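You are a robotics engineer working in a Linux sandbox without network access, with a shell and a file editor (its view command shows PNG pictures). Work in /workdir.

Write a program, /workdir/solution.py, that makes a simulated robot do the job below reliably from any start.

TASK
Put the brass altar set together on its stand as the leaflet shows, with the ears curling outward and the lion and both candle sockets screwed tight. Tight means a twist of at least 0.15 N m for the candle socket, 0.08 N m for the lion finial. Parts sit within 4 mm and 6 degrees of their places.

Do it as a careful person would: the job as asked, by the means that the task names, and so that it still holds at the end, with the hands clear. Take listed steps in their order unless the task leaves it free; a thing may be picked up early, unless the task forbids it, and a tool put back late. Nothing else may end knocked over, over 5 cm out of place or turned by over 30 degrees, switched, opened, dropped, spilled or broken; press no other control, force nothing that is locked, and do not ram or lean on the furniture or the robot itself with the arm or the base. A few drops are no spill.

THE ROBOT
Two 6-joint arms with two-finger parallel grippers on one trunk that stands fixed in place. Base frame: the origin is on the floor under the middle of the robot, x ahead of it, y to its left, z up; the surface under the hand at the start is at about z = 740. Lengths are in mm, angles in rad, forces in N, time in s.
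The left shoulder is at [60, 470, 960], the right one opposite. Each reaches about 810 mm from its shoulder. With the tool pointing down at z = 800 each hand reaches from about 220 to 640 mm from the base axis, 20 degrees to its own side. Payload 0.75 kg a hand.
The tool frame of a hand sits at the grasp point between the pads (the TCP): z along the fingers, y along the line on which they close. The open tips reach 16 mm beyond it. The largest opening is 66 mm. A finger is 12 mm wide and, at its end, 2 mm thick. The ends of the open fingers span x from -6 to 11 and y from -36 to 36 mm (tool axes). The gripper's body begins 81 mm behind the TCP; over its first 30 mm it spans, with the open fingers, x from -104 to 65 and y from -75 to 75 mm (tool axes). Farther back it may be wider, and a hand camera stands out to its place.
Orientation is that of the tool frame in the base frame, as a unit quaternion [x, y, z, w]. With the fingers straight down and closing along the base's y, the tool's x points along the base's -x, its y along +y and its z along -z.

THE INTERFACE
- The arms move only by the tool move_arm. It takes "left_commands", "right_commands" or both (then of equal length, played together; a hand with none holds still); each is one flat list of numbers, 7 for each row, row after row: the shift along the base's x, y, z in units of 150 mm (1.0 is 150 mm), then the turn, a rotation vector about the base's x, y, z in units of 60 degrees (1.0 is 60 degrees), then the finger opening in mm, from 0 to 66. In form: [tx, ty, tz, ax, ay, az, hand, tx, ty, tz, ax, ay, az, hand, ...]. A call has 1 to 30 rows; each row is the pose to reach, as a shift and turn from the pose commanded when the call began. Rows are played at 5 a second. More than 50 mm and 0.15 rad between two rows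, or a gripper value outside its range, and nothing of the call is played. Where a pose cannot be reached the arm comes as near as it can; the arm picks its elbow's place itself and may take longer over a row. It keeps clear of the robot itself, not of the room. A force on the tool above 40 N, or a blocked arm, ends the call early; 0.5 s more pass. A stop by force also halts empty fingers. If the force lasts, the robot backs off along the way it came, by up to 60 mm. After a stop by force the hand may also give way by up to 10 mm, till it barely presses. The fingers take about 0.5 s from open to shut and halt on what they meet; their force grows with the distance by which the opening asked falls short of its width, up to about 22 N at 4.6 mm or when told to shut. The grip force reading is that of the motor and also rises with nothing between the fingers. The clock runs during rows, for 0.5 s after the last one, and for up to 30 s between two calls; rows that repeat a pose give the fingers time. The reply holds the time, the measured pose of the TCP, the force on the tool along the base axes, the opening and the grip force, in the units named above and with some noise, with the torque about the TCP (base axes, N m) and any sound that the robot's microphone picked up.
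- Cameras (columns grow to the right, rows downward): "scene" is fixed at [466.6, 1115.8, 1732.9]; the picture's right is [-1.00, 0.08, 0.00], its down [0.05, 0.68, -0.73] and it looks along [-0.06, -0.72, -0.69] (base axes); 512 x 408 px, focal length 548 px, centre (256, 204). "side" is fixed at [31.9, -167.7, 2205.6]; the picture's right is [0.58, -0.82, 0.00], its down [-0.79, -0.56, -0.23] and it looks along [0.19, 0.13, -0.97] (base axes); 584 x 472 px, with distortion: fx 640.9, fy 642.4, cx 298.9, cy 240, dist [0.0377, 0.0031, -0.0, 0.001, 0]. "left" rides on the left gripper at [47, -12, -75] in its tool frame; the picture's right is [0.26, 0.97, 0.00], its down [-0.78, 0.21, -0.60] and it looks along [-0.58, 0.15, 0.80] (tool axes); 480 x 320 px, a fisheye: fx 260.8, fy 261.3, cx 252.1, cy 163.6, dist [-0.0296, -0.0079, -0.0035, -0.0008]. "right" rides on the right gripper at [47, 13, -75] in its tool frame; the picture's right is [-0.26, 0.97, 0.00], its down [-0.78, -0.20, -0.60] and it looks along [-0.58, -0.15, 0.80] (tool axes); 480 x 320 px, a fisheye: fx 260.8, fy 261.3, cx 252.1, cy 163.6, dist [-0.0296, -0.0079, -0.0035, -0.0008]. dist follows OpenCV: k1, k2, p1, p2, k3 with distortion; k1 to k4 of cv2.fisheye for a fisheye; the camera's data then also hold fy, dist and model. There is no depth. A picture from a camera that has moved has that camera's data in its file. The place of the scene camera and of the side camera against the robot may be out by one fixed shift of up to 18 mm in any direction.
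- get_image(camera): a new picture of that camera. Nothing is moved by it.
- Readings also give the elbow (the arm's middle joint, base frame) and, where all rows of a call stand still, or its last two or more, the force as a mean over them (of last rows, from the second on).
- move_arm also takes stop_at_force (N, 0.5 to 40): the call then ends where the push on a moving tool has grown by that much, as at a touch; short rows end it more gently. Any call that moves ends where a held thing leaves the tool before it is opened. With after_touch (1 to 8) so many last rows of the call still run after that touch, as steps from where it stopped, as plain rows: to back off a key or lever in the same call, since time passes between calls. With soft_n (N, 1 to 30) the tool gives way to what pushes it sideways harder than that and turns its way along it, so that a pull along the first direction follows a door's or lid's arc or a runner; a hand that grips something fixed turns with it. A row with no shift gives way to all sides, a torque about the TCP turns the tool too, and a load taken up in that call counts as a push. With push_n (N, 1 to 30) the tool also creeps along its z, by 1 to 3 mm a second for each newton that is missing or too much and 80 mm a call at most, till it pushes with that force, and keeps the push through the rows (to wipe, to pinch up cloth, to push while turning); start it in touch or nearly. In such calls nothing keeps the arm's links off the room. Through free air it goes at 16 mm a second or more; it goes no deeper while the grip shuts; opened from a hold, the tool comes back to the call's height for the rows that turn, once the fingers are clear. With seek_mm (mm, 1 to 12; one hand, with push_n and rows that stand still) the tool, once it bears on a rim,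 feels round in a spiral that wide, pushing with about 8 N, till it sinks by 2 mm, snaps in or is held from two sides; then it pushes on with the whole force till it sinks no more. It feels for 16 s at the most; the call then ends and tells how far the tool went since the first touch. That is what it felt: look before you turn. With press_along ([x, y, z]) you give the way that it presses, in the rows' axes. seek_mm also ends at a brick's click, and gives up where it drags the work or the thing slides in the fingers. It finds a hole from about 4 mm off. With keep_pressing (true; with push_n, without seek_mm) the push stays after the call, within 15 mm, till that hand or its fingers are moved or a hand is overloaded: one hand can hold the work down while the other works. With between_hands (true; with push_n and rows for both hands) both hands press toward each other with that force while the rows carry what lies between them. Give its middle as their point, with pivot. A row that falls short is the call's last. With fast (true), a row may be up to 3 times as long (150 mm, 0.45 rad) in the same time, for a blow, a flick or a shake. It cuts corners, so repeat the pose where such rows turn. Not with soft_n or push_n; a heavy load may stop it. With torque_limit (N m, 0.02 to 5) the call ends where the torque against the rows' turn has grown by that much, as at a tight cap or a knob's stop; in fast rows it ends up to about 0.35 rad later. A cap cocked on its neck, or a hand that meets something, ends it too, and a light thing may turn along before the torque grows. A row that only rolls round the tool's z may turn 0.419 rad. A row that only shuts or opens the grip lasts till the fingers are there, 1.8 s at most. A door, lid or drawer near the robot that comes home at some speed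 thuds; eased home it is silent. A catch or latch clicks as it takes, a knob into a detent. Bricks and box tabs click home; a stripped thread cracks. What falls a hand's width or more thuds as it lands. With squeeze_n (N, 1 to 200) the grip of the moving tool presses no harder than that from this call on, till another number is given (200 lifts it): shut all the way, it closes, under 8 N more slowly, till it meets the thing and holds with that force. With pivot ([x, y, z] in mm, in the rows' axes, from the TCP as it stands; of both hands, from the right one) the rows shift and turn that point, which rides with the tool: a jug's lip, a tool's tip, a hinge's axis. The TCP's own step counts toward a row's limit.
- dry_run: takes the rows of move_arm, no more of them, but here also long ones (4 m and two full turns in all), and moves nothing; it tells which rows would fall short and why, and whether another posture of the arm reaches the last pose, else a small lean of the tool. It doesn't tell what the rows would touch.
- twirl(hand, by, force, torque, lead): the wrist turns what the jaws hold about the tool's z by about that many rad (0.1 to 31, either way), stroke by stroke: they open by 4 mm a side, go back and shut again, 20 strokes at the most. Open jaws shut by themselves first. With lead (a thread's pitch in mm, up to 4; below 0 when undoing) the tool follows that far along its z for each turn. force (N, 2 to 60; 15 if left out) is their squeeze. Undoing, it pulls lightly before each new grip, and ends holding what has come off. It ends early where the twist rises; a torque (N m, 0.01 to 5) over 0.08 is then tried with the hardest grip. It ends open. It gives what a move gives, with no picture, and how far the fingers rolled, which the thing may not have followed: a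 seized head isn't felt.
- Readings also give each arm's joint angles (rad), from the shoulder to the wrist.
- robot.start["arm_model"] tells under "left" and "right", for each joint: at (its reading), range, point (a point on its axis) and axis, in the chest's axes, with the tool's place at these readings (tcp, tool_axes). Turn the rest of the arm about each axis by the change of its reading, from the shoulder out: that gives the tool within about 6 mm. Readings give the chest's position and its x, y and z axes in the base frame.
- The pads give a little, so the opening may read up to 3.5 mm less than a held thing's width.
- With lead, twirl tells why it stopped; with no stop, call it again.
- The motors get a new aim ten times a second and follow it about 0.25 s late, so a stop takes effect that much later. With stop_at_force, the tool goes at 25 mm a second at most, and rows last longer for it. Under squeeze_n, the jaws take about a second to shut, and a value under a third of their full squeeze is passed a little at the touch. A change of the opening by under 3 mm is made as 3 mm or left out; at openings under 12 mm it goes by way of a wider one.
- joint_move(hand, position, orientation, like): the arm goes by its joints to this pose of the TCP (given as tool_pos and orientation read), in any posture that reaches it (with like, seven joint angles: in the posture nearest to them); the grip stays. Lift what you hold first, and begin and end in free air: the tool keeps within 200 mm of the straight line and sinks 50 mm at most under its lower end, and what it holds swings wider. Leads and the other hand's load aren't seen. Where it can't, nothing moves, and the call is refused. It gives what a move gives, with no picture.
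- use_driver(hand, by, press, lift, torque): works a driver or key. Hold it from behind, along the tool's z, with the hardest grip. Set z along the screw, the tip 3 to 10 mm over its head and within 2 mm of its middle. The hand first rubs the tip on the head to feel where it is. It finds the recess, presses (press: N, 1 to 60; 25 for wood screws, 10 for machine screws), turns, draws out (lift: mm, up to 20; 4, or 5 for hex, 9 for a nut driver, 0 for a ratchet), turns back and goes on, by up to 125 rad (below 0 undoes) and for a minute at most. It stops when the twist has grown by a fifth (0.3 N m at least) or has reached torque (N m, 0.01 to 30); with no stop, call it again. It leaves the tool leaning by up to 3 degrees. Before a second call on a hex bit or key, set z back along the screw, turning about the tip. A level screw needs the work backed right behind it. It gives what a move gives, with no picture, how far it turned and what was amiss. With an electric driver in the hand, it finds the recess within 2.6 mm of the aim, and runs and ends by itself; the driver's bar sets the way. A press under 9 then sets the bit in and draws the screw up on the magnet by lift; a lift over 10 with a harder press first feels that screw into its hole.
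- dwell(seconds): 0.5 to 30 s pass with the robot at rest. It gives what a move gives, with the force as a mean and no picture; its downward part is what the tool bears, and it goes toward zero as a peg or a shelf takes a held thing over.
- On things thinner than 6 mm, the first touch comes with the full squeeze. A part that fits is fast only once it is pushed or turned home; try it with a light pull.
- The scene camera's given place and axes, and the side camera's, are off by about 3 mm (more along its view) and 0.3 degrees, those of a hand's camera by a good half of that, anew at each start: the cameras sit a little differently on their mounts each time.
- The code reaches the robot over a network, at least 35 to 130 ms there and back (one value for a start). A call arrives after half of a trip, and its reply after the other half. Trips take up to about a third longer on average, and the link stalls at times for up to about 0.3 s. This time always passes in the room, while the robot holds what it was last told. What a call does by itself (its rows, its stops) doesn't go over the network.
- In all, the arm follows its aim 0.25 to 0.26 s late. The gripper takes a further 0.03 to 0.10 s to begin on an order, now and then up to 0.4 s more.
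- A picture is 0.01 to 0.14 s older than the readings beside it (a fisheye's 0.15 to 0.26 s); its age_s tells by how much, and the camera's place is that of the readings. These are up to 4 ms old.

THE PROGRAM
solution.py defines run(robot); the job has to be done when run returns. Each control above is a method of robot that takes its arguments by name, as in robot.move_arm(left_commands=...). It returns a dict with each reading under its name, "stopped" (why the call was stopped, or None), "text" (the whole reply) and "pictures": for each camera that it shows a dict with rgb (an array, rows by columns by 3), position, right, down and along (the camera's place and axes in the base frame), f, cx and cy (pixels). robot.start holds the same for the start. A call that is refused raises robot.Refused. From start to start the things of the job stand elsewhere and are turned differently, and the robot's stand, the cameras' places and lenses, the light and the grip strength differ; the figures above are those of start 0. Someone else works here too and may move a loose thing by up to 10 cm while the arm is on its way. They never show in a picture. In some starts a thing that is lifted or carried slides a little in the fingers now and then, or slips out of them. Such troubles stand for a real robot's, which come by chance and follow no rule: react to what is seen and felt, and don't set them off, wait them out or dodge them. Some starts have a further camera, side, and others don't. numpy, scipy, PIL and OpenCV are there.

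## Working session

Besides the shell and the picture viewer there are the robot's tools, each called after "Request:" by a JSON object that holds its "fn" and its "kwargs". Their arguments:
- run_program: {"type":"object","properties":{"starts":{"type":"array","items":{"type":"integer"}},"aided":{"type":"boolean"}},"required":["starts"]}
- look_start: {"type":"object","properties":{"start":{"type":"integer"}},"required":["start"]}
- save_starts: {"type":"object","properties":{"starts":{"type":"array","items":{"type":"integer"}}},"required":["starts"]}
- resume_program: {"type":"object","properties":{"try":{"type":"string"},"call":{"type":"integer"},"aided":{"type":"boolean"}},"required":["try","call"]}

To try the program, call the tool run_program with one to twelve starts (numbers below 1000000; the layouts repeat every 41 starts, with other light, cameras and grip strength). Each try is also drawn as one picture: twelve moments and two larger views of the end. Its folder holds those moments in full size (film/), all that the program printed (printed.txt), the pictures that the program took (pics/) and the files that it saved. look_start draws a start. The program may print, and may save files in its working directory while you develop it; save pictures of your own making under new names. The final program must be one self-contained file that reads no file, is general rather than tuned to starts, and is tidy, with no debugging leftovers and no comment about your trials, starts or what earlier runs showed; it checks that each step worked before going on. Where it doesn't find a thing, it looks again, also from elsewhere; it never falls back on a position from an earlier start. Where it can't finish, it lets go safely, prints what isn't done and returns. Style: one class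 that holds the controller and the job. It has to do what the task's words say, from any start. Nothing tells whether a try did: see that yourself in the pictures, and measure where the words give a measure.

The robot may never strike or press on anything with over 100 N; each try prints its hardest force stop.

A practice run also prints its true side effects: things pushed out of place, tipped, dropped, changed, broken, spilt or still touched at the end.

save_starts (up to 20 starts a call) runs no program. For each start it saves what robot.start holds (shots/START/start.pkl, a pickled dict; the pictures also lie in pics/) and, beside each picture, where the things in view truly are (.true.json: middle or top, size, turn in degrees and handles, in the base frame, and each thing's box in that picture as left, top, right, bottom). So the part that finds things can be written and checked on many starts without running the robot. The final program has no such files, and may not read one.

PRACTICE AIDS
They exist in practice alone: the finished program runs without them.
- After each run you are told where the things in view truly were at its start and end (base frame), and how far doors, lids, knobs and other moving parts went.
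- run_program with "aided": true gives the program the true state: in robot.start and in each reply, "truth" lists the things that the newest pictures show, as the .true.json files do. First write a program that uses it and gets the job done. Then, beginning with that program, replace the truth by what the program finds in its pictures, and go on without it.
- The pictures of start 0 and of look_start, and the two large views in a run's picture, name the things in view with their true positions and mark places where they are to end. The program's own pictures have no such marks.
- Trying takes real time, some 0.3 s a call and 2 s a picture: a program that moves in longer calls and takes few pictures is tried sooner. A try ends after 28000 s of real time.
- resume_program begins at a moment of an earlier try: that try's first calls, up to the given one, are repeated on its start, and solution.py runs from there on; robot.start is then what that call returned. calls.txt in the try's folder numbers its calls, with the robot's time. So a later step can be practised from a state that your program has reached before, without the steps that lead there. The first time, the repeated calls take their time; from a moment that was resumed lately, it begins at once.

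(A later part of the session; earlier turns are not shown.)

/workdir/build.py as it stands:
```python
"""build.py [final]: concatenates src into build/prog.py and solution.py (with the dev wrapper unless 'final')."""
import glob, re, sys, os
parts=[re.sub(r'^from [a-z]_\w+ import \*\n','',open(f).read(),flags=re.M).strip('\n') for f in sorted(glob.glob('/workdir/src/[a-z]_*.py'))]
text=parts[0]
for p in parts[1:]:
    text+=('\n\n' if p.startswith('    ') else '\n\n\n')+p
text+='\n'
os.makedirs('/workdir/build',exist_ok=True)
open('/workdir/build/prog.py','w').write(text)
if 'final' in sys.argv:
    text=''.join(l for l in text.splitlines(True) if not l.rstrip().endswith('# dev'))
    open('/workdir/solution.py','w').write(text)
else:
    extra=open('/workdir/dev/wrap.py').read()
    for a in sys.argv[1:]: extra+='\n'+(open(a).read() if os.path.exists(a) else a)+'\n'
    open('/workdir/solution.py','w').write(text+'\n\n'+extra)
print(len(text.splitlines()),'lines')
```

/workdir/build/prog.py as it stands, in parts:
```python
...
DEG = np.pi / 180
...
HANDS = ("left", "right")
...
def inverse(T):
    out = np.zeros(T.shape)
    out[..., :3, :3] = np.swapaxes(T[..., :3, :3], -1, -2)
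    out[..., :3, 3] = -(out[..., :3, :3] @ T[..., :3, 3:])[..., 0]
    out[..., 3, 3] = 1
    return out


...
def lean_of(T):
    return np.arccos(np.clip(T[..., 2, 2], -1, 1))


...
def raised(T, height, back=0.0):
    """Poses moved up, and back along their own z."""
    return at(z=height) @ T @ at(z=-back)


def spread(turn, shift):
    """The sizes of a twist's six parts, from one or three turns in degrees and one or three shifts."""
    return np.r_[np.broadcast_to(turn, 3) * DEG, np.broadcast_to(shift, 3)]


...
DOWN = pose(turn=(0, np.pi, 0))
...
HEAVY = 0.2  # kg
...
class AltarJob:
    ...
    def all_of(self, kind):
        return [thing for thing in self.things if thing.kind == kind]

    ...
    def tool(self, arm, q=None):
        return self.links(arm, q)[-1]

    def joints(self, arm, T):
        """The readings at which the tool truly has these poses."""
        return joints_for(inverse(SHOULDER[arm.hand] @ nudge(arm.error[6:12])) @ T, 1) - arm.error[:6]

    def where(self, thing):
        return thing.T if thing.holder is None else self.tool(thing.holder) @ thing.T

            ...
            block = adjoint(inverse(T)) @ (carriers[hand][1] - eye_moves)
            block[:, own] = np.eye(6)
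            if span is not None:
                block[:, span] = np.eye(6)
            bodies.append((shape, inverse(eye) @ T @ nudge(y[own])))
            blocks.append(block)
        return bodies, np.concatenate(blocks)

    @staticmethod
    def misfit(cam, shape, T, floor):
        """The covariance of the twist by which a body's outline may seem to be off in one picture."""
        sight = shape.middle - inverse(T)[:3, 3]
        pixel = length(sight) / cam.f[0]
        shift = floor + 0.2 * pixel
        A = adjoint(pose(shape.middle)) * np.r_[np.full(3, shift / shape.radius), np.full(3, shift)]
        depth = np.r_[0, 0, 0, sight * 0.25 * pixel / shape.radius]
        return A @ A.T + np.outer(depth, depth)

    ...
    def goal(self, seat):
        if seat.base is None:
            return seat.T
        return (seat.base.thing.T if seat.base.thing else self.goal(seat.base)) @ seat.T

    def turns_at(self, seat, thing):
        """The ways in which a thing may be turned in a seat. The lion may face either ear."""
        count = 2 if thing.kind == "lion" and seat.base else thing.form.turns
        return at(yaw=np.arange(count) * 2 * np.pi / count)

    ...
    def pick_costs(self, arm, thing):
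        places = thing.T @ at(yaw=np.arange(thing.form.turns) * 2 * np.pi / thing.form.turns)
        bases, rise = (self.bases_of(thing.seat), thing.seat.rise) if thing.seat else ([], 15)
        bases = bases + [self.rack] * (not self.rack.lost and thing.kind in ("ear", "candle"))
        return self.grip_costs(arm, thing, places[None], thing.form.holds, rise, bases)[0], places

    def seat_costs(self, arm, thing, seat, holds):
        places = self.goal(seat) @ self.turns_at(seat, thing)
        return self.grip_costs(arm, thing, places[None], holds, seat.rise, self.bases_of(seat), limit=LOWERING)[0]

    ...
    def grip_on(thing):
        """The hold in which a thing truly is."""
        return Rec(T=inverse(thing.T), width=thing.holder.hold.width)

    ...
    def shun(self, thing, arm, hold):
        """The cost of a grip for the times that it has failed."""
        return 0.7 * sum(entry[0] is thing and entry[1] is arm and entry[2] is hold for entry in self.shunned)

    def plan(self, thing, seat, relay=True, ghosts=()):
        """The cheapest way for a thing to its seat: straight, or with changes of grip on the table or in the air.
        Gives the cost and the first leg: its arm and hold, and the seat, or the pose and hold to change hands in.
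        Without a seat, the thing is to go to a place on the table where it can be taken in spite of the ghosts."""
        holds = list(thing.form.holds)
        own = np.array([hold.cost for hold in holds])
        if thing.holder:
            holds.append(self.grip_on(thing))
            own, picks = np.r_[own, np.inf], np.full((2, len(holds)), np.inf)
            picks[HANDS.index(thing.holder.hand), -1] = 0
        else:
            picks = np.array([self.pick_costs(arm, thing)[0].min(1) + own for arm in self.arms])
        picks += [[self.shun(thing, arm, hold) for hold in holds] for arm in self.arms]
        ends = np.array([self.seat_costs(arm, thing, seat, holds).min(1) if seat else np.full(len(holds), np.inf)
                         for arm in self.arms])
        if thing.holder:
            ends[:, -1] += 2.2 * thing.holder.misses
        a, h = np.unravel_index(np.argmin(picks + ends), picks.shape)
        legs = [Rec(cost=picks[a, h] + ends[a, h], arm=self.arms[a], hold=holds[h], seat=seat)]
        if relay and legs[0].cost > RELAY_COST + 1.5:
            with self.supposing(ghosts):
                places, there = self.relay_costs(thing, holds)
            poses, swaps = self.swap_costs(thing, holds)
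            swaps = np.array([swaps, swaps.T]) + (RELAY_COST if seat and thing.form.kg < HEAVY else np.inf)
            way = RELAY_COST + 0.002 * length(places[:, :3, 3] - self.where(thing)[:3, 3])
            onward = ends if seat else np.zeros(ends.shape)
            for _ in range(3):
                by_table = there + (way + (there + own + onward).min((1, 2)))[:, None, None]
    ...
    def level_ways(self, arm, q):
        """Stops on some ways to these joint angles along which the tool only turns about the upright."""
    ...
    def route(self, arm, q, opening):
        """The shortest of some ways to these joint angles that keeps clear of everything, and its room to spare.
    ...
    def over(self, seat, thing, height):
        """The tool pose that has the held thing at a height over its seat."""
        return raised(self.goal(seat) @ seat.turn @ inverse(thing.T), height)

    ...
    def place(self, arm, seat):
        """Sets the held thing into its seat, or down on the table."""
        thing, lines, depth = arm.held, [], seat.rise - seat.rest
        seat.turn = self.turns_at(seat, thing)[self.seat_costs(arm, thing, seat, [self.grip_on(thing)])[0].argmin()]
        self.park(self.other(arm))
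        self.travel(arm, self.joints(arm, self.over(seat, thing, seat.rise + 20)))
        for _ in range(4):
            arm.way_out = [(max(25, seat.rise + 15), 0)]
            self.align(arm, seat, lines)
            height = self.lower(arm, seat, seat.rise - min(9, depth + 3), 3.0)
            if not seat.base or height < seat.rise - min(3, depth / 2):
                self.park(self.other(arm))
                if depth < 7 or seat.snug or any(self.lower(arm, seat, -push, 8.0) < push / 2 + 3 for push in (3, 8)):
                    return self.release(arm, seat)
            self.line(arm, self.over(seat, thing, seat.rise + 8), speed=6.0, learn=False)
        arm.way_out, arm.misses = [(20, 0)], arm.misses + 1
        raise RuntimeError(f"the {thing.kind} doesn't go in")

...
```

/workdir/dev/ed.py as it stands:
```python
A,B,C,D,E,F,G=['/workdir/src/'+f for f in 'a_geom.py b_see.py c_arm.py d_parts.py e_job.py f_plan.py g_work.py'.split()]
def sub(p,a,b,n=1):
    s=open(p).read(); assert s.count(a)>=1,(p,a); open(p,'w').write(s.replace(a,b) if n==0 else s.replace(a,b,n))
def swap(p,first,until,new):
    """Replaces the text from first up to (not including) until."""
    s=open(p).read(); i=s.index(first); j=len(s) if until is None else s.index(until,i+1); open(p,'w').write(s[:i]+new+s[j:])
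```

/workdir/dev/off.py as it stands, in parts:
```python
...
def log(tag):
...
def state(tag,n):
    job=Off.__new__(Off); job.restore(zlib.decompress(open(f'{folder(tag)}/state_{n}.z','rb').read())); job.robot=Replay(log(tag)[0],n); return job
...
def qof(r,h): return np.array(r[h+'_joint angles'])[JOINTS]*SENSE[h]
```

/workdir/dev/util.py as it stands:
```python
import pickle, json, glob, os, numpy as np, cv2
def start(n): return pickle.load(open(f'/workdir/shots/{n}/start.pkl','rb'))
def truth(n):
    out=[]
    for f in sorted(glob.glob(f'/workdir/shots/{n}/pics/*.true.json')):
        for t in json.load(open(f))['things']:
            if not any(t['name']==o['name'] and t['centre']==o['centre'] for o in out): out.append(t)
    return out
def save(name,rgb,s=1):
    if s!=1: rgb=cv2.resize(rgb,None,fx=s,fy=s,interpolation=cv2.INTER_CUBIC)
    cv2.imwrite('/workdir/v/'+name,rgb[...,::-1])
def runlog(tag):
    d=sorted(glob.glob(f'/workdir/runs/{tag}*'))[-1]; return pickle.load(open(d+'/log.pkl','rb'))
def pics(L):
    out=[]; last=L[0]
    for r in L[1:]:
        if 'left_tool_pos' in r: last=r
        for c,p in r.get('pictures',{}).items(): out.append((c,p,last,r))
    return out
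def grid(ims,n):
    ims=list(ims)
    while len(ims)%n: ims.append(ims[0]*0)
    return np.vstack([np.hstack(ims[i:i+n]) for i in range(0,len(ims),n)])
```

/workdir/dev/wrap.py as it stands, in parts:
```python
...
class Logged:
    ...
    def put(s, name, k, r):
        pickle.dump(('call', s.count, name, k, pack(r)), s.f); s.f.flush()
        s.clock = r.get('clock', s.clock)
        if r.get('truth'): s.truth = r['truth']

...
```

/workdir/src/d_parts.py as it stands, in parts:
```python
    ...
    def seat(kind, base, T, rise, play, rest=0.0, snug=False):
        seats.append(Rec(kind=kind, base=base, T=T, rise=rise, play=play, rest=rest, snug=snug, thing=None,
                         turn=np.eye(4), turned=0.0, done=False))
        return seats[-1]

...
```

```bash
cd /workdir; export OMP_NUM_THREADS=1; cat > dev/lw.py <<'E'
from off import *
job=state('024_start1',63)
calls,seen=log('024_start1')
arm=job.arms[0]; thing=job.all_of('burner')[0]; seat=job.seats[0]
arm.q=qof(calls[73][2],'left'); 
hold=[h for h in thing.form.holds if abs(lean_of(h.T@DOWN)/DEG-55)<1]
# the grip as it was
T=raised(thing.T,35)
job.put(thing,inverse(job.tool(arm))@T,spread(1,1),arm); arm.held=thing; arm.hold=hold[0]; arm.gap=55.6
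print('q',np.round(arm.q/DEG),'thing',thing.T[:3,3].round(),job.where(thing)[:3,3].round(),lean_of(job.where(thing))/DEG)
c=job.seat_costs(arm,thing,seat,[job.grip_on(thing)]); print(c)
seat.turn=job.turns_at(seat,thing)[c[0].argmin()]
q=job.joints(arm,job.over(seat,thing,seat.rise+20)); print('to',np.round(q/DEG),job.goal(seat)[:3,3].round())
for way in job.level_ways(arm,q)[::6]:
    print(np.round(np.r_[arm.q[None],way,q[None]]/DEG).astype(int).T)
    print()
E
cd dev; python lw.py
```

```text
Traceback (most recent call last):
  File "/workdir/dev/lw.py", line 5, in <module>
    arm.q=qof(calls[73][2],'left');
          ~~~^^^^^^^^^^^^^^^^^^^^^
  File "/workdir/dev/off.py", line 70, in qof
    def qof(r,h): return np.array(r[h+'_joint angles'])[JOINTS]*SENSE[h]
                                  ~^^^^^^^^^^^^^^^^^^^
KeyError: 'left_joint angles'
```

```bash
cd /workdir/dev; export OMP_NUM_THREADS=1; sed -i 's/calls\[73\]/calls[72]/' lw.py; python lw.py
```

```text
q [-31.  45.  74.  67.  32.  88.] thing [-70.   2.  57.] [671. 208. 775.] 0.04077713394247995
[[ inf 0.93]]
to [-28.  56.  50. -61.  57. -95.] [563.  24. 764.]
[[ -31  -31  -31  -30  -30  -29  -28  -27  -27  -27  -28  -28]
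 [  45   45   43   41   40   40   41   43   46   50   56   56]
 [  74   74   79   83   84   84   81   77   71   62   50   50]
 [  67   67   71   74   59  -73  -76  -72  -68  -64  -60  -61]
 [  32   32   22   12    3    6   16   26   36   46   57   57]
 [  88   88   89   93  114 -107  -98  -96  -95  -94  -95  -95]]

[[ -31  -31  -31  -30  -30  -29  -28  -27  -27  -27  -28  -28]
 [  45   43   40   38   37   37   38   40   43   48   54   56]
 [  74   74   79   82   83   83   81   76   70   61   49   50]
 [  67   63   64   61   30  -52  -66  -67  -65  -62  -59  -61]
 [  32   33   23   13    5    8   17   27   37   48   59   57]
 [  88   93   97  106  144 -129 -109 -102  -99  -98  -98  -95]]

[[ -31  -31  -31  -30  -30  -29  -28  -27  -27  -27  -28  -28]
 [  45   41   38   36   35   35   36   38   41   46   53   56]
 [  74   73   78   81   82   82   79   75   69   60   47   50]
 [  67   58   58   50   18  -38  -57  -61  -61  -59  -57  -61]
 [  32   34   24   15    9   11   19   29   39   49   61   57]
 [  88   98  104  117  156 -143 -118 -109 -104 -102 -102  -95]]

[[ -31  -31  -31  -30  -29  -29  -28  -27  -27  -27  -28  -28]
 [  45   38   34   32   32   32   33   35   39   44   51   56]
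 [  74   70   75   78   80   79   77   72   66   56   42   50]
 [  67   52   48   37   10  -26  -46  -53  -55  -55  -55  -61]
 [  32   37   28   19   14   16   23   32   42   53   65   57]
 [  88  106  115  131  164 -155 -130 -118 -111 -108 -107  -95]]

[[ -31  -31  -31  -30  -29  -29  -28  -27  -27  -27  -28  -28]
 [  45   35   32   29   28   29   30   33   36   42   52   56]
 [  74   65   70   74   75   74   72   67   60   49   30   50]
 [  67   45   39   26    6  -19  -36  -45  -49  -51  -52  -61]
 [  32   42   33   26   22   23   29   37   47   58   71   57]
 [  88  116  126  142  168 -163 -141 -128 -120 -116 -116  -95]]

[[-31 -31 -38 -41 -39 -36 -31 -27 -25 -24 -28 -28]
 [ 45  43  61  75  75  76  76  76  76  75  56  56]
 [ 74  74  38  11  11  11  11  11  11  11  50  50]
 [ 67  63  53  52  45  26  -9 -39 -53 -57 -60 -61]
 [ 32  33  71 104 126 142 147 137 118  95  57  57]
 [ 88  93  90  82  62  33 -11 -49 -74 -92 -95 -95]]

[[-31 -31 -38 -41 -39 -36 -31 -27 -25 -24 -28 -28]
 [ 45  41  60  73  73  74  74  74  74  73  54  56]
 [ 74  73  36  11  11  11  11  11  11  11  49  50]
 [ 67  58  52  52  46  27 -10 -41 -54 -58 -59 -61]
 [ 32  34  73 106 127 144 149 138 120  96  59  57]
 [ 88  98  93  84  64  35 -11 -51 -76 -94 -98 -95]]

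[[ -31  -31  -38  -41  -39  -36  -31  -27  -25  -24  -28  -28]
 [  45   38   59   70   71   71   72   72   71   71   53   56]
 [  74   70   30   11   11   11   11   11   11   11   47   50]
 [  67   52   51   53   48   28  -10  -42  -55  -58  -57  -61]
 [  32   37   77  107  129  146  151  140  121   98   61   57]
 [  88  106   98   86   66   37  -12  -53  -78  -96 -102  -95]]

[[ -31  -31  -38  -41  -39  -36  -31  -27  -25  -24  -28  -28]
 [  45   35   64   66   67   68   69   69   68   67   51   56]
 [  74   65   11   11   11   11   11   11   11   11   42   50]
 [  67   45   49   54   50   31  -11  -45  -57  -58  -55  -61]
 [  32   42   86  110  131  148  154  142  123  100   65   57]
 [  88  116  109   90   70   40  -12  -56  -81  -99 -107  -95]]
```

```bash
cd /workdir; cat src/d_parts.py; cat dev/plan2.py
```

```text
from c_arm import *


# ---------------------------------------------------------------- the parts

def bored(profile, bore=4.6, n=36):
    top = profile[-1][1]
    return turned([(bore, 0)] + profile + [(bore, top), (bore - 0.8, top - 1)], n=n)


def grips(point, width, pitches, yaws=(0,), bite=6.0, cost=0.0):
    """Tool poses in a part's frame that pinch it level at a point, which lies bite beyond the TCP."""
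    return [Rec(T=at(*point, yaw * DEG) @ pose(turn=(0, -pitch * DEG, 0)) @ DOWN @ at(-2.5, 0, -bite),
                point=np.array(point, float), width=width, cost=cost + 0.5 * (pitch * DEG) ** 2)
            for pitch in pitches for yaw in yaws]


def opening_for(width):
    return min(width + 16, 66)


def lying(shape, dip=0.0, roll=0.0):
    """A part's pose on its side over the origin, with its top dipping so many degrees."""
    T = pose(turn=(0, (90 + dip) * DEG, 0)) @ at(yaw=roll * DEG)
    points = carry(T, shape.V)
    return pose(-np.r_[(points.min(0) + points.max(0))[:2] / 2, points[:, 2].min()]) @ T


def part(pieces, solids, kg=0.0, turns=24, holds=(), sides=(), stands=True, thread=None, drags=()):
    """A kind of part. It looks the same after each of so many turns; sides are its ways to lie (dip, roll), and
    drags are holds that only serve to slide it along the table."""
    shape = mesh(pieces)
    holds = [hold for hold in holds if clearance(hold.T, GRIPPER_BALLS, solids) > 4]
    spots = np.r_[shape.V, shape.V[shape.Q].mean(1)]
    balls, apart = [], np.full(len(spots), np.inf)
    while len(balls) < 20 or apart.max() > 16 and len(balls) < 70:
        balls.append(np.r_[spots[apart.argmax()], 3.0])
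        apart = np.minimum(apart, length(spots - balls[-1][:3]))
    rests = [np.eye(4)] * stands + [lying(shape, *side) for side in sides]
    return Rec(mesh=shape, solids=solids, kg=kg, turns=turns, holds=holds, drags=holds + list(drags), thread=thread,
               balls=np.array(balls), rests=rests, footing=length(carry(rests[0], shape.V)[:, :2]).max())


def threaded(turns, press, height, width, bite, flats=None):
    """A part that runs down its thread in so many turns. It is pressed down (N, at first and at most) and turned by a
    grip at a height, at best with the fingers on flats at these angles."""
    return Rec(turns=turns, press=press, flats=flats,
               holds=grips((0, 0, height), width, (0, 8, 15, 25, 35, 45, 55, -8, -15, -25, -35, -45), bite=bite))


STAND_FLOOR, STAND_TOP, STICK_X, ROD_TOP = 24.2, 31.0, 138.2, 163.8
EAR_BAND = [(-4.5, 0, 4.5, 0), (-4.5, 19.3, 4.5, 19.3), (-6.1, 19.9, 7, 19.4), (0, 38.5, 13.8, 35.6),
            (2.3, 45.7, 13.7, 45.7), (1.2, 57.2, 12.4, 56.9), (4.1, 69, 14.8, 65.8), (11.9, 82.4, 16.8, 70),
            (19.5, 84.7, 22.7, 67.7), (28.1, 82.2, 29.4, 72.9)]
FINGER_RINGS = [(-80.3, -14.1, 15.8, 7.9, 29), (-60.7, -16, 20.2, 6.4, 26.1), (-50.3, -23.8, 29.9, 6, 25.6),
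                (-35.2, -19.1, 19.3, 4.9, 22.8), (-26.2, -16, 17.3, 4.1, 19.8), (16, -1.1, 8.8, 0, 1.5)]
FINGERS = [mesh([loft([[(x1, s * y1, z), (x0, s * y1, z), (x0, s * y0, z), (x1, s * y0, z)][::s]
                       for z, x0, x1, y0, y1 in FINGER_RINGS], DARK)]) for s in (1, -1)]
ANY_PITCH = (-90, -75, -60, -45, -30, -15, 0, 15, 30, 45, 60, 75, 90)

KINDS = {
    "stand": part(
        [boxy([(1, 1, 11), (190, 58, 11), (190, 58, STAND_TOP), (175, 41, STAND_TOP)], WOOD, capped=False),
         boxy([(97, 54, STAND_TOP), (43.2, 32.2, STAND_TOP), (43.2, 32.2, STAND_FLOOR), (1, 1, STAND_FLOOR)],
              [WOOD, WOOD, RED], capped=False)]
        + [turned([(52, STAND_TOP), (37.4, STAND_TOP), (37.4, STAND_FLOOR), (1, STAND_FLOOR)], [WOOD, WOOD, RED], 48,
                  at(x), False) for x in (-STICK_X, STICK_X)],
        [solid(190, 58, 0, STAND_TOP)], turns=2),
    "rack": part([boxy([(100, 30, 0), (100, 30, 24)], PINE)], [solid(100, 30, 0, 24)], turns=2),
    "burner": part(
        [boxy([(41.1, 30.2, 0), (41.1, 30.2, 9)]),
         boxy([(29.9, 16.9, 34.8, 11.9), (42.2, 30.8, 36.6, 15.5), (50.6, 33.1, 53.4, 21), (52.8, 36.4, 62.8, 22.5),
               (49.6, 33.7, 73, 21.3), (38.5, 26.1, 87.7, 16.8), (38.6, 26.2, 97.3, 16.2), (40.2, 27.6, 100.9, 17.3),
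               (40.6, 28, 102.6, 18.7), (35.9, 25, 102.7, 16.2), (34.8, 24.6, 86.4, 14.6)])]
        + [boxy([(9, 7.8, 54.3), (9, 7.8, 76.9), (5.5, 4.7, 76.9), (5.5, 4.7, 60)], place=at(x)) for x in (-59.2, 59.2)]
        + [turned([(5.2, 9), (5.2, 35)], n=12, place=at(x, y)) for x in (-30, 30) for y in (-20, 20)],
        [solid(41, 30, 0, 40), solid(53, 36.5, 36, 78, 21), solid(41, 28, 78, 103, 16), solid(68, 8, 54, 77)],
        0.5, 2, grips((0, 0, 95), 56, (-55, -45, -30, -15, 0, 15, 30, 45, 55, 65), bite=6),
        drags=grips((37.5, 0, 95), 5, (-60, -50, -35, -20, 0, 20, 35, 50, 60), (90, 270), 9, 1.0)
        + grips((61, 0, 67), 16, (30, 45, 60, 75), (180,), 11, 1.0)),
    "ear": part(
        [loft([[(x1, 3.8, z1), (x0, 3.8, z0), (x0, -3.8, z0), (x1, -3.8, z1)] for x0, z0, x1, z1 in EAR_BAND], BRASS)],
        [solid(10, 4, 0, 66, x=4), solid(13, 4, 66, 85, x=16)],
        0.06, 1, grips((6.5, 0, 55), 7.5, ANY_PITCH, (0, 180), 8) + grips((10, 0, 69), 7.5, ANY_PITCH, (0, 180), 8, 0.7)
        + grips((4, 0, 29), 7.5, (-135, -110, -90, -70, 70, 90, 110, 135), (0, 180), 8, 0.3)
        + grips((7, 0, 52), 11.5, (-120, -105, -90, -75, -60, 60, 75, 90, 105, 120), (90, 270), 14, 1.5),
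        [(0, 90), (0, -90)], stands=False),
    "lid": part(
        [boxy([(35, 23, 0, 14.8), (35, 23.5, 5.9, 13), (39.6, 27.2, 6, 17.3), (40.6, 28.1, 15.8, 18.6),
               (35.4, 23.9, 20.3, 14.4), (27.4, 19.2, 28.4, 12), (13.2, 11.9, 33.9, 6.7)]),
         turned([(2.1, 30), (2.1, 42.6)], STEEL, 12)],
        [solid(41, 28, 0, 19, 16), solid(29, 20, 19, 33, 12), drum(3, 33, 43)],
        0.12, 2, grips((0, 0, 13.5), 56, (-45, -30, -15, 0, 15, 30, 45, 55), bite=12)
        + grips((0, 0, 40), 4, (-45, -30, 0, 30, 45, 60), range(0, 180, 20), 14, 2.0)),
    "lion": part(
        [turned([(3.5, 4), (3.8, 0), (13.8, 0), (13.8, 9.5)]), blob((-3.5, 0, 18.7), (12.1, 9, 7.8), 1.6),
         blob((3.4, 0, 25.5), (8.7, 8.6, 9.1)), blob((4.2, 0, 37.5), (9.5, 9.6, 11.5), -2.4),
         blob((12.5, 0, 36.9), (5.7, 5, 4.1)), blob((-12.5, 0, 28.6), (3.8, 3.7, 10.6))]
        + [blob((5.2, y, 48.1), (2.3, 2.3, 2.3)) for y in (-7.8, 7.8)]
        + [loft([circle(2.5, 9.5, 12) + (10.9, y, 0), circle(2.5, 27, 12) + (7.9, y, 0)], BRASS) for y in (-6.1, 6.1)],
        [drum(14, 0, 10), solid(17, 10, 10, 50, 9, x=1)],
        0.08, 1, grips((0, 0, 6), 27.6, (-135, -110, -90, -75, -60, -50, -40, -32, 32, 40, 50, 60, 75, 90, 110, 135),
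                       (60, 75, 90, 105, 120, 240, 255, 270, 285, 300), 10)
        + grips((0, 0, 5.5), 26, (-45, -30, -15, 0, 15, 30, 45, 60), (-22.5, 22.5, 157.5, 202.5), 12.5),
        [(7.5, 90), (7.5, -90)], thread=threaded(6.25, (11, 14), 5.5, 27, 12.5, np.array([-22.5, 22.5]) * DEG)),
    "foot": part(
        [turned([(35, 0), (36, 8.5), (32, 8.7), (32.5, 12.1), (27.2, 15.4), (19, 21.6), (12.6, 29.4), (12.2, 35.7),
                 (13.2, 37.6), (14.3, 40), (13.4, 41.8)], n=48), turned([(2.8, 38), (2.8, ROD_TOP)], STEEL, 16)],
        [drum(36, 0, 14), drum(22, 14, 24), drum(14.5, 24, 42), drum(3, 42, 164)],
        0.3, 24, grips((0, 0, 100), 6, ANY_PITCH, bite=8) + grips((0, 0, 37), 27, ANY_PITCH, bite=10)
        + grips((0, 0, 125), 6, (-75, -68, -60, 60, 68, 75), bite=11, cost=0.5), [(11.4, 0)]),
    "baluster": part(
        [bored([(13.4, 0), (14.7, 1.9), (17.5, 6.3), (19.8, 12.2), (20.5, 17.1), (19.2, 23.9), (16.8, 29.1),
                (12.6, 36.5), (11.9, 42.1), (12.5, 46)])],
        [drum(20.5, 0, 30), drum(14, 30, 46)],
        0.15, 24, grips((0, 0, 20), 41, ANY_PITCH, bite=8) + grips((0, 0, 41), 25, ANY_PITCH, bite=10), [(10, 0)]),
    "catcher": part(
        [bored([(11.9, 0), (19.6, 3), (31.1, 8.2), (42.4, 12.2), (42.7, 13.3), (30, 9.1), (18, 6), (10.2, 6.6),
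                (10.4, 22.6), (12, 25.1), (12.6, 26)], n=48)],
        [drum(20, 0, 7), drum(43, 7, 13.5), drum(12.6, 13, 26)],
        0.12, 24, grips((0, 0, 20), 23, (-45, -30, -15, 0, 15, 30, 45, 55), bite=10)),
    "sleeve": part(
        [bored([(12.4, 0), (12.5, 3.6), (9.2, 7.8), (9.8, 16.5), (11.9, 19.7), (9.1, 25.1), (10.3, 32.6),
                (11.8, 36.3), (12.5, 40)])],
        [drum(12.5, 0, 40)], 0.06, 24, grips((0, 0, 24), 23, ANY_PITCH, bite=8), [(0, 0)]),
    "socket": part(
        [turned([(12.4, 0), (13.4, 11.8), (12.3, 13.5), (13.1, 29.6), (15.2, 31.6), (15.6, 32), (10.3, 32),
                 (10.3, 15)])],
        [drum(13.5, 0, 29), drum(15.6, 29, 32)], 0.06, 24, grips((0, 0, 19), 27, ANY_PITCH, bite=9), [(-4, 0)],
        thread=threaded(4.1, (10, 22), 20, 28, 11)),
    "candle": part(
        [turned([(7.8, 0), (7.8, 65.6), (3.1, 71.9)], RED, 24)],
        [drum(8, 0, 76)], 0.015, 24,
        grips((0, 0, 52), 16, ANY_PITCH, bite=8) + grips((0, 0, 31), 16, (-105, -90, -75, -60, 60, 75, 90, 105), bite=8),
        [(0, 0)]),
}
RACK_SLOTS = [("candle", -80), ("ear", -32.3), ("ear", 23.6), ("candle", 80)]
RACK_FLOOR = 5.0


def spot_at(T):
    """A place on the table, as a seat."""
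    return Rec(base=None, T=T, rise=0.0, play=2.0, rest=0.0, snug=False)


def seats_on(stand):
    """The parts' places in the leaflet's order. A part enters its seat from rise above it, has some play there, and
    stays at rest above it until it is screwed down. A snug one has to be pressed home."""
    def seat(kind, base, T, rise, play, rest=0.0, snug=False):
        seats.append(Rec(kind=kind, base=base, T=T, rise=rise, play=play, rest=rest, snug=snug, thing=None,
                         turn=np.eye(4), turned=0.0, done=False))
        return seats[-1]

    seats, ground = [], Rec(thing=stand, base=None, done=True)
    burner = seat("burner", ground, at(z=STAND_FLOOR), 6.8, 1.5)
    for yaw in (0, np.pi):
        seat("ear", burner, at(yaw=yaw) @ at(59.2, 0, 58.8), 18.2, 0.8)
    seat("lion", seat("lid", burner, at(z=96.4), 6.2, 1.0), at(z=34.6, yaw=5 * DEG), 8.0, 0.6, 6.2)
    feet = [seat("foot", ground, at(x, 0, STAND_FLOOR), 6.8, 1.0) for x in (-STICK_X, STICK_X)]
    for kind, z in (("baluster", 41.8), ("catcher", 87.8), ("sleeve", 113.8)):
        for foot in feet:
            seat(kind, foot, at(z=z), ROD_TOP - z, 0.8)
    for socket in [seat("socket", foot, at(z=153.8), ROD_TOP - 153.8, 0.6, 3.8) for foot in feet]:
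        seat("candle", socket, at(z=15), 17, 1.2, snug=True)
    return seats
"""Plans all steps on real surveys (no motion)."""
from off import *
def surveyed_job(n):
    job=Off.__new__(Off); job.restore(zlib.decompress(pickle.load(open(f'/workdir/snap/sv_{n}.pkl','rb')))); job.robot=Rec(count=0,clock=0)
    job.seats=seats_on(job.things[0])
    for a in job.arms: a.q=REST*MIRROR[a.hand]; a.misses=0
    return job
def simulate(job,limit=2.5):
    out=''; tries=0; slow=0
    while not all(s.done for s in job.seats):
        t0=time.process_time()
        kind=next(s.kind for s in job.seats if not s.done); seats=[s for s in job.seats if s.kind==kind and not s.done]
        held=next((a.held for a in job.arms if a.held),None)
        early=job.hemmed_in() if kind in('burner','foot') and not held and tries<4 else None
        t,leg=early or job.next_leg(seats); h=leg.hold if hasattr(leg,'hold') else None
        slow=max(slow,time.process_time()-t0)
        if leg.cost==np.inf: out+=f' {t.kind}:NONE'; tries=9
        else:
            pitch=lean_of(h.T@DOWN)/DEG*np.sign(-h.T[2,0]+1e-9); tag='E'+'>'*hasattr(leg,'slide') if early else '~' if hasattr(leg,'swap') else '>' if hasattr(leg,'slide') else '*' if leg.seat.base is None else ''
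            if tag=='*' and lean_of(leg.seat.T)>0.2: tag='*L'
            if tag=='>': tag+=f'{length(leg.slide[1][:3,3]-t.T[:3,3]):.0f}'
            if leg.cost>limit or tag: out+=f' {t.kind[:3]}{tag}:{leg.arm.hand[0]}{pitch:.0f}/w{h.width:.0f}={leg.cost:.1f}'
        tries+=1
        for a in job.arms: a.held=None
        if hasattr(leg,'swap') and tries<5:
            o=job.other(leg.arm); o.held,o.hold,t.holder,t.T=t,leg.swap[1],o,inverse(leg.swap[1].T); continue
        if hasattr(leg,'slide') and tries<5:
            t.T=leg.slide[1]; continue
        seat=leg.seat if tries<5 else seats[0]
        t.T,t.holder=job.goal(seat),None
        if seat.base is not None:
            t.seat,seat.thing,seat.done=seat,t,True; tries=0
            if t.form.thread:
                try:
                    arm,h,y=job.best_stroke(seat); span=(y[0]-y[-1])/DEG
                    if span<200: out+=f' [{kind[:3]} {arm.hand[0]}{lean_of(h.T@DOWN)/DEG:.0f}:{span:.0f}]'
                except RuntimeError: out+=f' [{kind} NONE]'
    return out+f' (slowest {slow:.0f}s)'
if __name__=='__main__':
  for n in map(int,sys.argv[1:]):
    t=time.time(); print(n,simulate(surveyed_job(n)),f'{time.time()-t:.0f}s',flush=True)
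```

```bash
cd /workdir/dev; export OMP_NUM_THREADS=1; python - <<'E'
s=open('plan2.py').read()
s=s.replace("        tries+=1\n","""        if t.form.kg>HEAVY and hasattr(leg,'seat') and leg.cost<np.inf: out+=carried(job,t,leg)
        if STOP and kind==STOP: break
        tries+=1
""",1)
s=s.replace("def simulate(","""STOP=os.environ.get('STOP')
def carried(job,t,leg):
    arm=leg.arm; costs,places=job.pick_costs(arm,t); k=next(k for k,o in enumerate(t.form.holds) if o is leg.hold)
    P=places[costs[k].argmin()]@leg.hold.T; q0,T0=arm.q,t.T
    arm.q=job.joints(arm,raised(P,35)); t.T=inverse(P)@t.T; t.holder=arm; arm.held=t; arm.hold=leg.hold; g=arm.gap; arm.gap=leg.hold.width
    seat=leg.seat; c=job.seat_costs(arm,t,seat,[job.grip_on(t)])[0]
    if hasattr(job,'sway'): c=c+job.sway(arm,t,seat,[job.grip_on(t)],arm.q[None])[0]
    seat.turn=job.turns_at(seat,t)[c.argmin()]; q=job.joints(arm,job.over(seat,t,seat.rise+20))
    lean=lambda stops: max(lean_of(job.tool(arm,np.linspace(a,b,20))@t.T).max() for a,b in zip(stops,stops[1:]))/DEG
    spare,stops=job.route(arm,q,0)
    out=f' <{t.kind[:3]} p{lean_of(leg.hold.T@DOWN)/DEG:.0f} dw{(q-arm.q)[[3,5]].sum()/DEG:.0f} st{lean([arm.q,q]):.0f} ln{lean([arm.q,*stops]):.0f} sp{spare:.0f}>'
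    arm.q,t.T,t.holder,arm.held,arm.gap=q0,T0,None,None,g
    return out
def simulate(""",1)
open('plan2.py','w').write(s)
E
(STOP=baluster python plan2.py 0 1 2 3 4 5 6 7 8 9 10 > /tmp/a.txt 2>&1 &) ; STOP=baluster timeout 560 python plan2.py 11 12 13 14 15 16 17 18 19 20 21 > /tmp/b.txt 2>&1; sleep 10; cat /tmp/a.txt /tmp/b.txt
```

```text
0  <bur p0 dw56 st0 ln0 sp1> ear:r45/w8=5.5 lio*L:l90/w28=6.4 <foo p15 dw2 st0 ln0 sp0> <foo p15 dw4 st0 ln14 sp1> (slowest 3s) 8s
1  fooE>:r-68/w6=7.0 bur>180:l-60/w5=13.2 bur:l45/w56=3.3 <bur p45 dw45 st18 ln13 sp1> ear~:r-30/w8=6.2 lid:r60/w4=3.4 lio*L:l90/w28=6.9 [lio l35:75] <foo p15 dw-3 st0 ln0 sp3> <foo p45 dw14 st2 ln1 sp2> (slowest 2s) 11s
2  <bur p0 dw9 st0 ln0 sp3> lio:l-60/w28=3.6 <foo p15 dw-4 st0 ln0 sp3> <foo p30 dw-59 st10 ln20 sp-3> (slowest 1s) 6s
3  <bur p0 dw110 st0 ln0 sp2> lio*L:l75/w28=5.3 <foo p0 dw19 st0 ln0 sp2> <foo p15 dw-6 st0 ln0 sp3> (slowest 3s) 8s
4  <bur p15 dw-42 st1 ln1 sp3> lio:l-50/w28=4.4 [lio l15:145] <foo p0 dw-12 st0 ln0 sp0> <foo p0 dw6 st0 ln0 sp3> (slowest 3s) 8s
5  bur>56:l35/w5=7.9 bur:l45/w56=3.3 <bur p45 dw-4 st0 ln2 sp3> ear~:r15/w8=5.9 lid*:r30/w4=6.4 lio*L:r75/w28=5.9 [lio l25:115] <foo p15 dw-4 st0 ln0 sp3> <foo p15 dw4 st0 ln0 sp3> (slowest 3s) 11s
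6  <bur p0 dw-3 st0 ln0 sp3> ear:l30/w8=2.7 lid:r-45/w4=4.8 lio~:r-90/w28=6.1 <foo p15 dw-4 st0 ln0 sp3> <foo p30 dw5 st0 ln0 sp3> (slowest 3s) 9s
7  bur>135:l45/w56=4.3 <bur p15 dw66 st4 ln4 sp3> lio:l-60/w28=3.5 <foo p0 dw4 st0 ln0 sp0> <foo p15 dw4 st0 ln0 sp3> (slowest 2s) 7s
8  bur>120:l-30/w56=4.6 lioE>:r-66/w39=21.3 lioE>:r-83/w54=5.6 <bur p30 dw-269 st41 ln32 sp-8> ear~:r-30/w8=6.4 lio*L:r75/w28=7.0 [lio l35:110] <foo p15 dw1 st0 ln0 sp3> <foo p15 dw-8 st0 ln0 sp3> (slowest 5s) 20s
9  <bur p30 dw-216 st28 ln16 sp0> ear~:r-30/w8=6.1 lio*L:l90/w28=6.0 [lio l25:115] <foo p15 dw4 st0 ln0 sp3> <foo p45 dw-38 st8 ln7 sp3> (slowest 3s) 8s
11  <bur p15 dw-7 st0 ln0 sp3> <foo p0 dw-17 st0 ln0 sp1> <foo p30 dw-31 st3 ln3 sp3> (slowest 1s) 4s
12  socE:l30/w27=3.4 <bur p15 dw13 st0 ln0 sp3> <foo p0 dw14 st0 ln0 sp3> <foo p15 dw2 st0 ln0 sp2> (slowest 1s) 5s
13  bur>99:l35/w5=5.4 <bur p30 dw-17 st0 ln1 sp3> ear:r45/w8=5.5 lio*L:l-90/w28=5.7 [lio l15:160] <foo p0 dw8 st0 ln0 sp3> <foo p30 dw-7 st0 ln0 sp3> (slowest 3s) 10s
14  lioE>:l122/w39=6.4 <bur p30 dw-221 st30 ln1 sp0> lio*L:l90/w28=6.1 [lio l25:135] <foo p15 dw-3 st0 ln0 sp3> <foo p15 dw-1 st0 ln0 sp3> (slowest 3s) 11s
15  fooE>:r60/w6=8.2 bur>186:l20/w5=5.7 <bur p30 dw-255 st36 ln20 sp-2> ear:l60/w8=4.4 ear~:r-30/w8=6.0 lid:r60/w4=3.6 [lio l35:105] <foo p60 dw-18 st2 ln0 sp1> foo:l-60/w6=3.5 <foo p60 dw36 st6 ln6 sp2> (slowest 2s) 11s
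16  <bur p30 dw59 st10 ln10 sp3> ear:r60/w12=3.8 lio:l-60/w28=5.2 [lio l25:140] <foo p0 dw5 st0 ln0 sp3> <foo p15 dw3 st0 ln0 sp0> (slowest 3s) 8s
17  <bur p30 dw-21 st0 ln1 sp3> ear~:r-30/w8=6.0 lid:r-45/w4=3.0 lio>137:r101/w49=5.8 [lio l25:110] <foo p0 dw12 st0 ln0 sp3> <foo p30 dw2 st0 ln9 sp3> (slowest 4s) 10s
18  bur>191:l-60/w5=7.3 <bur p30 dw-282 st44 ln29 sp-6> ear~:r30/w8=6.2 lid:r30/w4=2.5 lio:l-60/w28=4.2 [lio l35:100] <foo p15 dw-7 st0 ln0 sp3> foo:l-60/w6=2.9 <foo p60 dw309 st81 ln54 sp-19> (slowest 3s) 12s
19  <bur p15 dw-9 st0 ln0 sp3> lio:l-60/w28=3.9 <foo p15 dw3 st0 ln0 sp3> <foo p45 dw71 st11 ln16 sp0> (slowest 1s) 5s
20  lioE>:r-72/w40=16.7 lioE>:r-73/w43=5.3 balE:l60/w25=6.2 bur>37:l30/w56=4.5 <bur p45 dw-14 st0 ln1 sp3> ear~:r-30/w8=5.8 lio*L:r-75/w28=6.5 [lio l25:105] <foo p0 dw15 st0 ln0 sp3> <foo p30 dw1 st0 ln0 sp3> (slowest 3s) 16s
21  <bur p30 dw75 st14 ln14 sp1> [lio r15:145] <foo p15 dw-7 st0 ln0 sp2> <foo p30 dw9 st0 ln1 sp3> (slowest 1s) 5s
```

```bash
cd /workdir/dev; export OMP_NUM_THREADS=1; python - <<'E'
from ed import *
sub(F,'''    @staticmethod
    def grip_on(thing):''','''    def sway(self, arm, thing, seat, holds, starts):
        """The cost of tilting a heavy thing, which would swing in the pads, on the way from its start to a seat."""
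        tools = np.array([hold.T for hold in holds])[:, None]
        first = self.joints(arm, starts[..., None, :, :] @ tools)
        last = self.joints(arm, self.goal(seat) @ self.turns_at(seat, thing) @ tools)
        tilt = lean_of(self.tool(arm, (first + last) / 2) @ inverse(tools))
        return (thing.form.kg > HEAVY) * (tilt / (28 * DEG)) ** 2

    @staticmethod
    def grip_on(thing):''')
sub(F,'''            picks[HANDS.index(thing.holder.hand), -1] = 0
        else:
            picks = np.array([self.pick_costs(arm, thing)[0].min(1) + own for arm in self.arms])
        picks += [[self.shun(thing, arm, hold) for hold in holds] for arm in self.arms]
        ends = np.array([self.seat_costs(arm, thing, seat, holds).min(1) if seat else np.full(len(holds), np.inf)
                         for arm in self.arms])
        if thing.holder:
            ends[:, -1] += 2.2 * thing.holder.misses
        a, h = np.unravel_index(np.argmin(picks + ends), picks.shape)
        legs = [Rec(cost=picks[a, h] + ends[a, h], arm=self.arms[a], hold=holds[h], seat=seat)]
''','''            picks[HANDS.index(thing.holder.hand), -1], starts = 0, [self.where(thing)] * 2
        else:
            options = [self.pick_costs(arm, thing) for arm in self.arms]
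            picks = np.array([costs.min(1) + own for costs, _ in options])
            starts = [places[costs.argmin(1)] for costs, places in options]
        picks += [[self.shun(thing, arm, hold) for hold in holds] for arm in self.arms]
        ends, direct = np.full((2,) + picks.shape, np.inf)
        for a, arm in enumerate(self.arms if seat else ()):
            costs = self.seat_costs(arm, thing, seat, holds)
            ends[a], direct[a] = costs.min(1), picks[a] + (costs + self.sway(arm, thing, seat, holds, starts[a])).min(1)
        a, h = np.unravel_index(np.argmin(direct), direct.shape)
        legs = [Rec(cost=direct[a, h] + 2.2 * (thing.holder.misses if thing.holder else 0), arm=self.arms[a],
                    hold=holds[h], seat=seat)]
''')
sub(G,'''        seat.turn = self.turns_at(seat, thing)[self.seat_costs(arm, thing, seat, [self.grip_on(thing)])[0].argmin()]
''','''        holds = [self.grip_on(thing)]
        costs = self.seat_costs(arm, thing, seat, holds) + self.sway(arm, thing, seat, holds, self.where(thing))
        seat.turn = self.turns_at(seat, thing)[costs[0].argmin()]
''')
s=open('plan2.py').read()
s=s.replace("job.sway(arm,t,seat,[job.grip_on(t)],arm.q[None])","job.sway(arm,t,seat,[job.grip_on(t)],job.where(t))")
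open('plan2.py','w').write(s)
E
cd ..; python build.py; cd dev
(STOP=baluster python plan2.py 1 2 8 9 > /tmp/a.txt 2>&1 &) ; STOP=baluster timeout 560 python plan2.py 14 15 18 > /tmp/b.txt 2>&1; sleep 15; cat /tmp/a.txt /tmp/b.txt
```

```text
2172 lines
1  fooE>:r-68/w6=7.0 bur>180:l-60/w5=13.2 bur:l45/w56=3.8 <bur p45 dw45 st18 ln13 sp1> ear~:r-30/w8=6.2 lid:r60/w4=3.4 lio*L:l90/w28=6.9 [lio l35:75] <foo p15 dw-3 st0 ln0 sp3> <foo p45 dw14 st2 ln1 sp2> (slowest 3s) 11s
2  <bur p0 dw9 st0 ln0 sp3> lio:l-60/w28=3.6 <foo p15 dw-4 st0 ln0 sp3> <foo p30 dw-59 st10 ln20 sp-3> (slowest 1s) 6s
8  bur>120:l-30/w56=4.6 lioE>:r-66/w39=21.3 lioE>:r-83/w54=5.6 <bur p30 dw90 st19 ln10 sp2> ear~:r-30/w8=6.4 lio*L:r75/w28=7.0 [lio l35:110] <foo p15 dw1 st0 ln0 sp3> <foo p15 dw-8 st0 ln0 sp3> (slowest 5s) 19s
9  <bur p15 dw-41 st0 ln9 sp3> ear~:r-30/w8=6.1 lio*L:l90/w28=6.0 [lio l25:115] <foo p15 dw4 st0 ln0 sp3> <foo p45 dw-38 st8 ln7 sp3> (slowest 3s) 8s
14  lioE>:l122/w39=6.4 <bur p15 dw-35 st0 ln14 sp1> lio*L:l90/w28=6.1 [lio l25:135] <foo p15 dw-3 st0 ln0 sp3> <foo p15 dw-1 st0 ln0 sp3> (slowest 3s) 11s
15  fooE>:r60/w6=8.2 bur>186:l20/w5=5.7 <bur p30 dw103 st23 ln15 sp1> ear:l60/w8=4.4 ear~:r-30/w8=6.0 lid:r60/w4=3.6 [lio l35:105] <foo p60 dw-18 st2 ln0 sp1> foo:l-60/w6=3.6 <foo p60 dw29 st5 ln4 sp1> (slowest 2s) 9s
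18  bur>191:l-60/w5=7.3 <bur p30 dw77 st15 ln15 sp0> ear~:r30/w8=6.2 lid:r30/w4=2.5 lio:l-60/w28=4.2 [lio l35:100] <foo p15 dw-7 st0 ln0 sp3> foo:l-60/w6=3.0 <foo p60 dw29 st4 ln15 sp-1> (slowest 3s) 10s
```

```bash
cd /workdir
tail -5 solution.py; grep -n "WALL\|RESUME" solution.py | head
```

```text
        job.work()
    except Exception:
        print(traceback.format_exc()[-500:])
    job.mark('end')
    print(f'wall {time.time() - t0:.0f} in calls {robot.wall:.0f}')
2177:RESUME, SAID, BEGUN, WALL = None, sys.stdout, time.time(), 7000
2232:        if time.time() - BEGUN > WALL and tag != 'end': raise TimeoutError
2256:    if RESUME:
2258:        job = Dev.__new__(Dev); job.robot = robot; robot.count = RESUME[1]
2259:        if len(RESUME) > 2:
2260:            with open(f'/workdir/runs/{RESUME[2]}/log.pkl', 'rb') as f:
2261:                while RESUME[3] not in robot.old:
2264:        job.restore(zlib.decompress(open(f'/workdir/runs/{RESUME[0]}/state_{RESUME[1]}.z', 'rb').read()))
```

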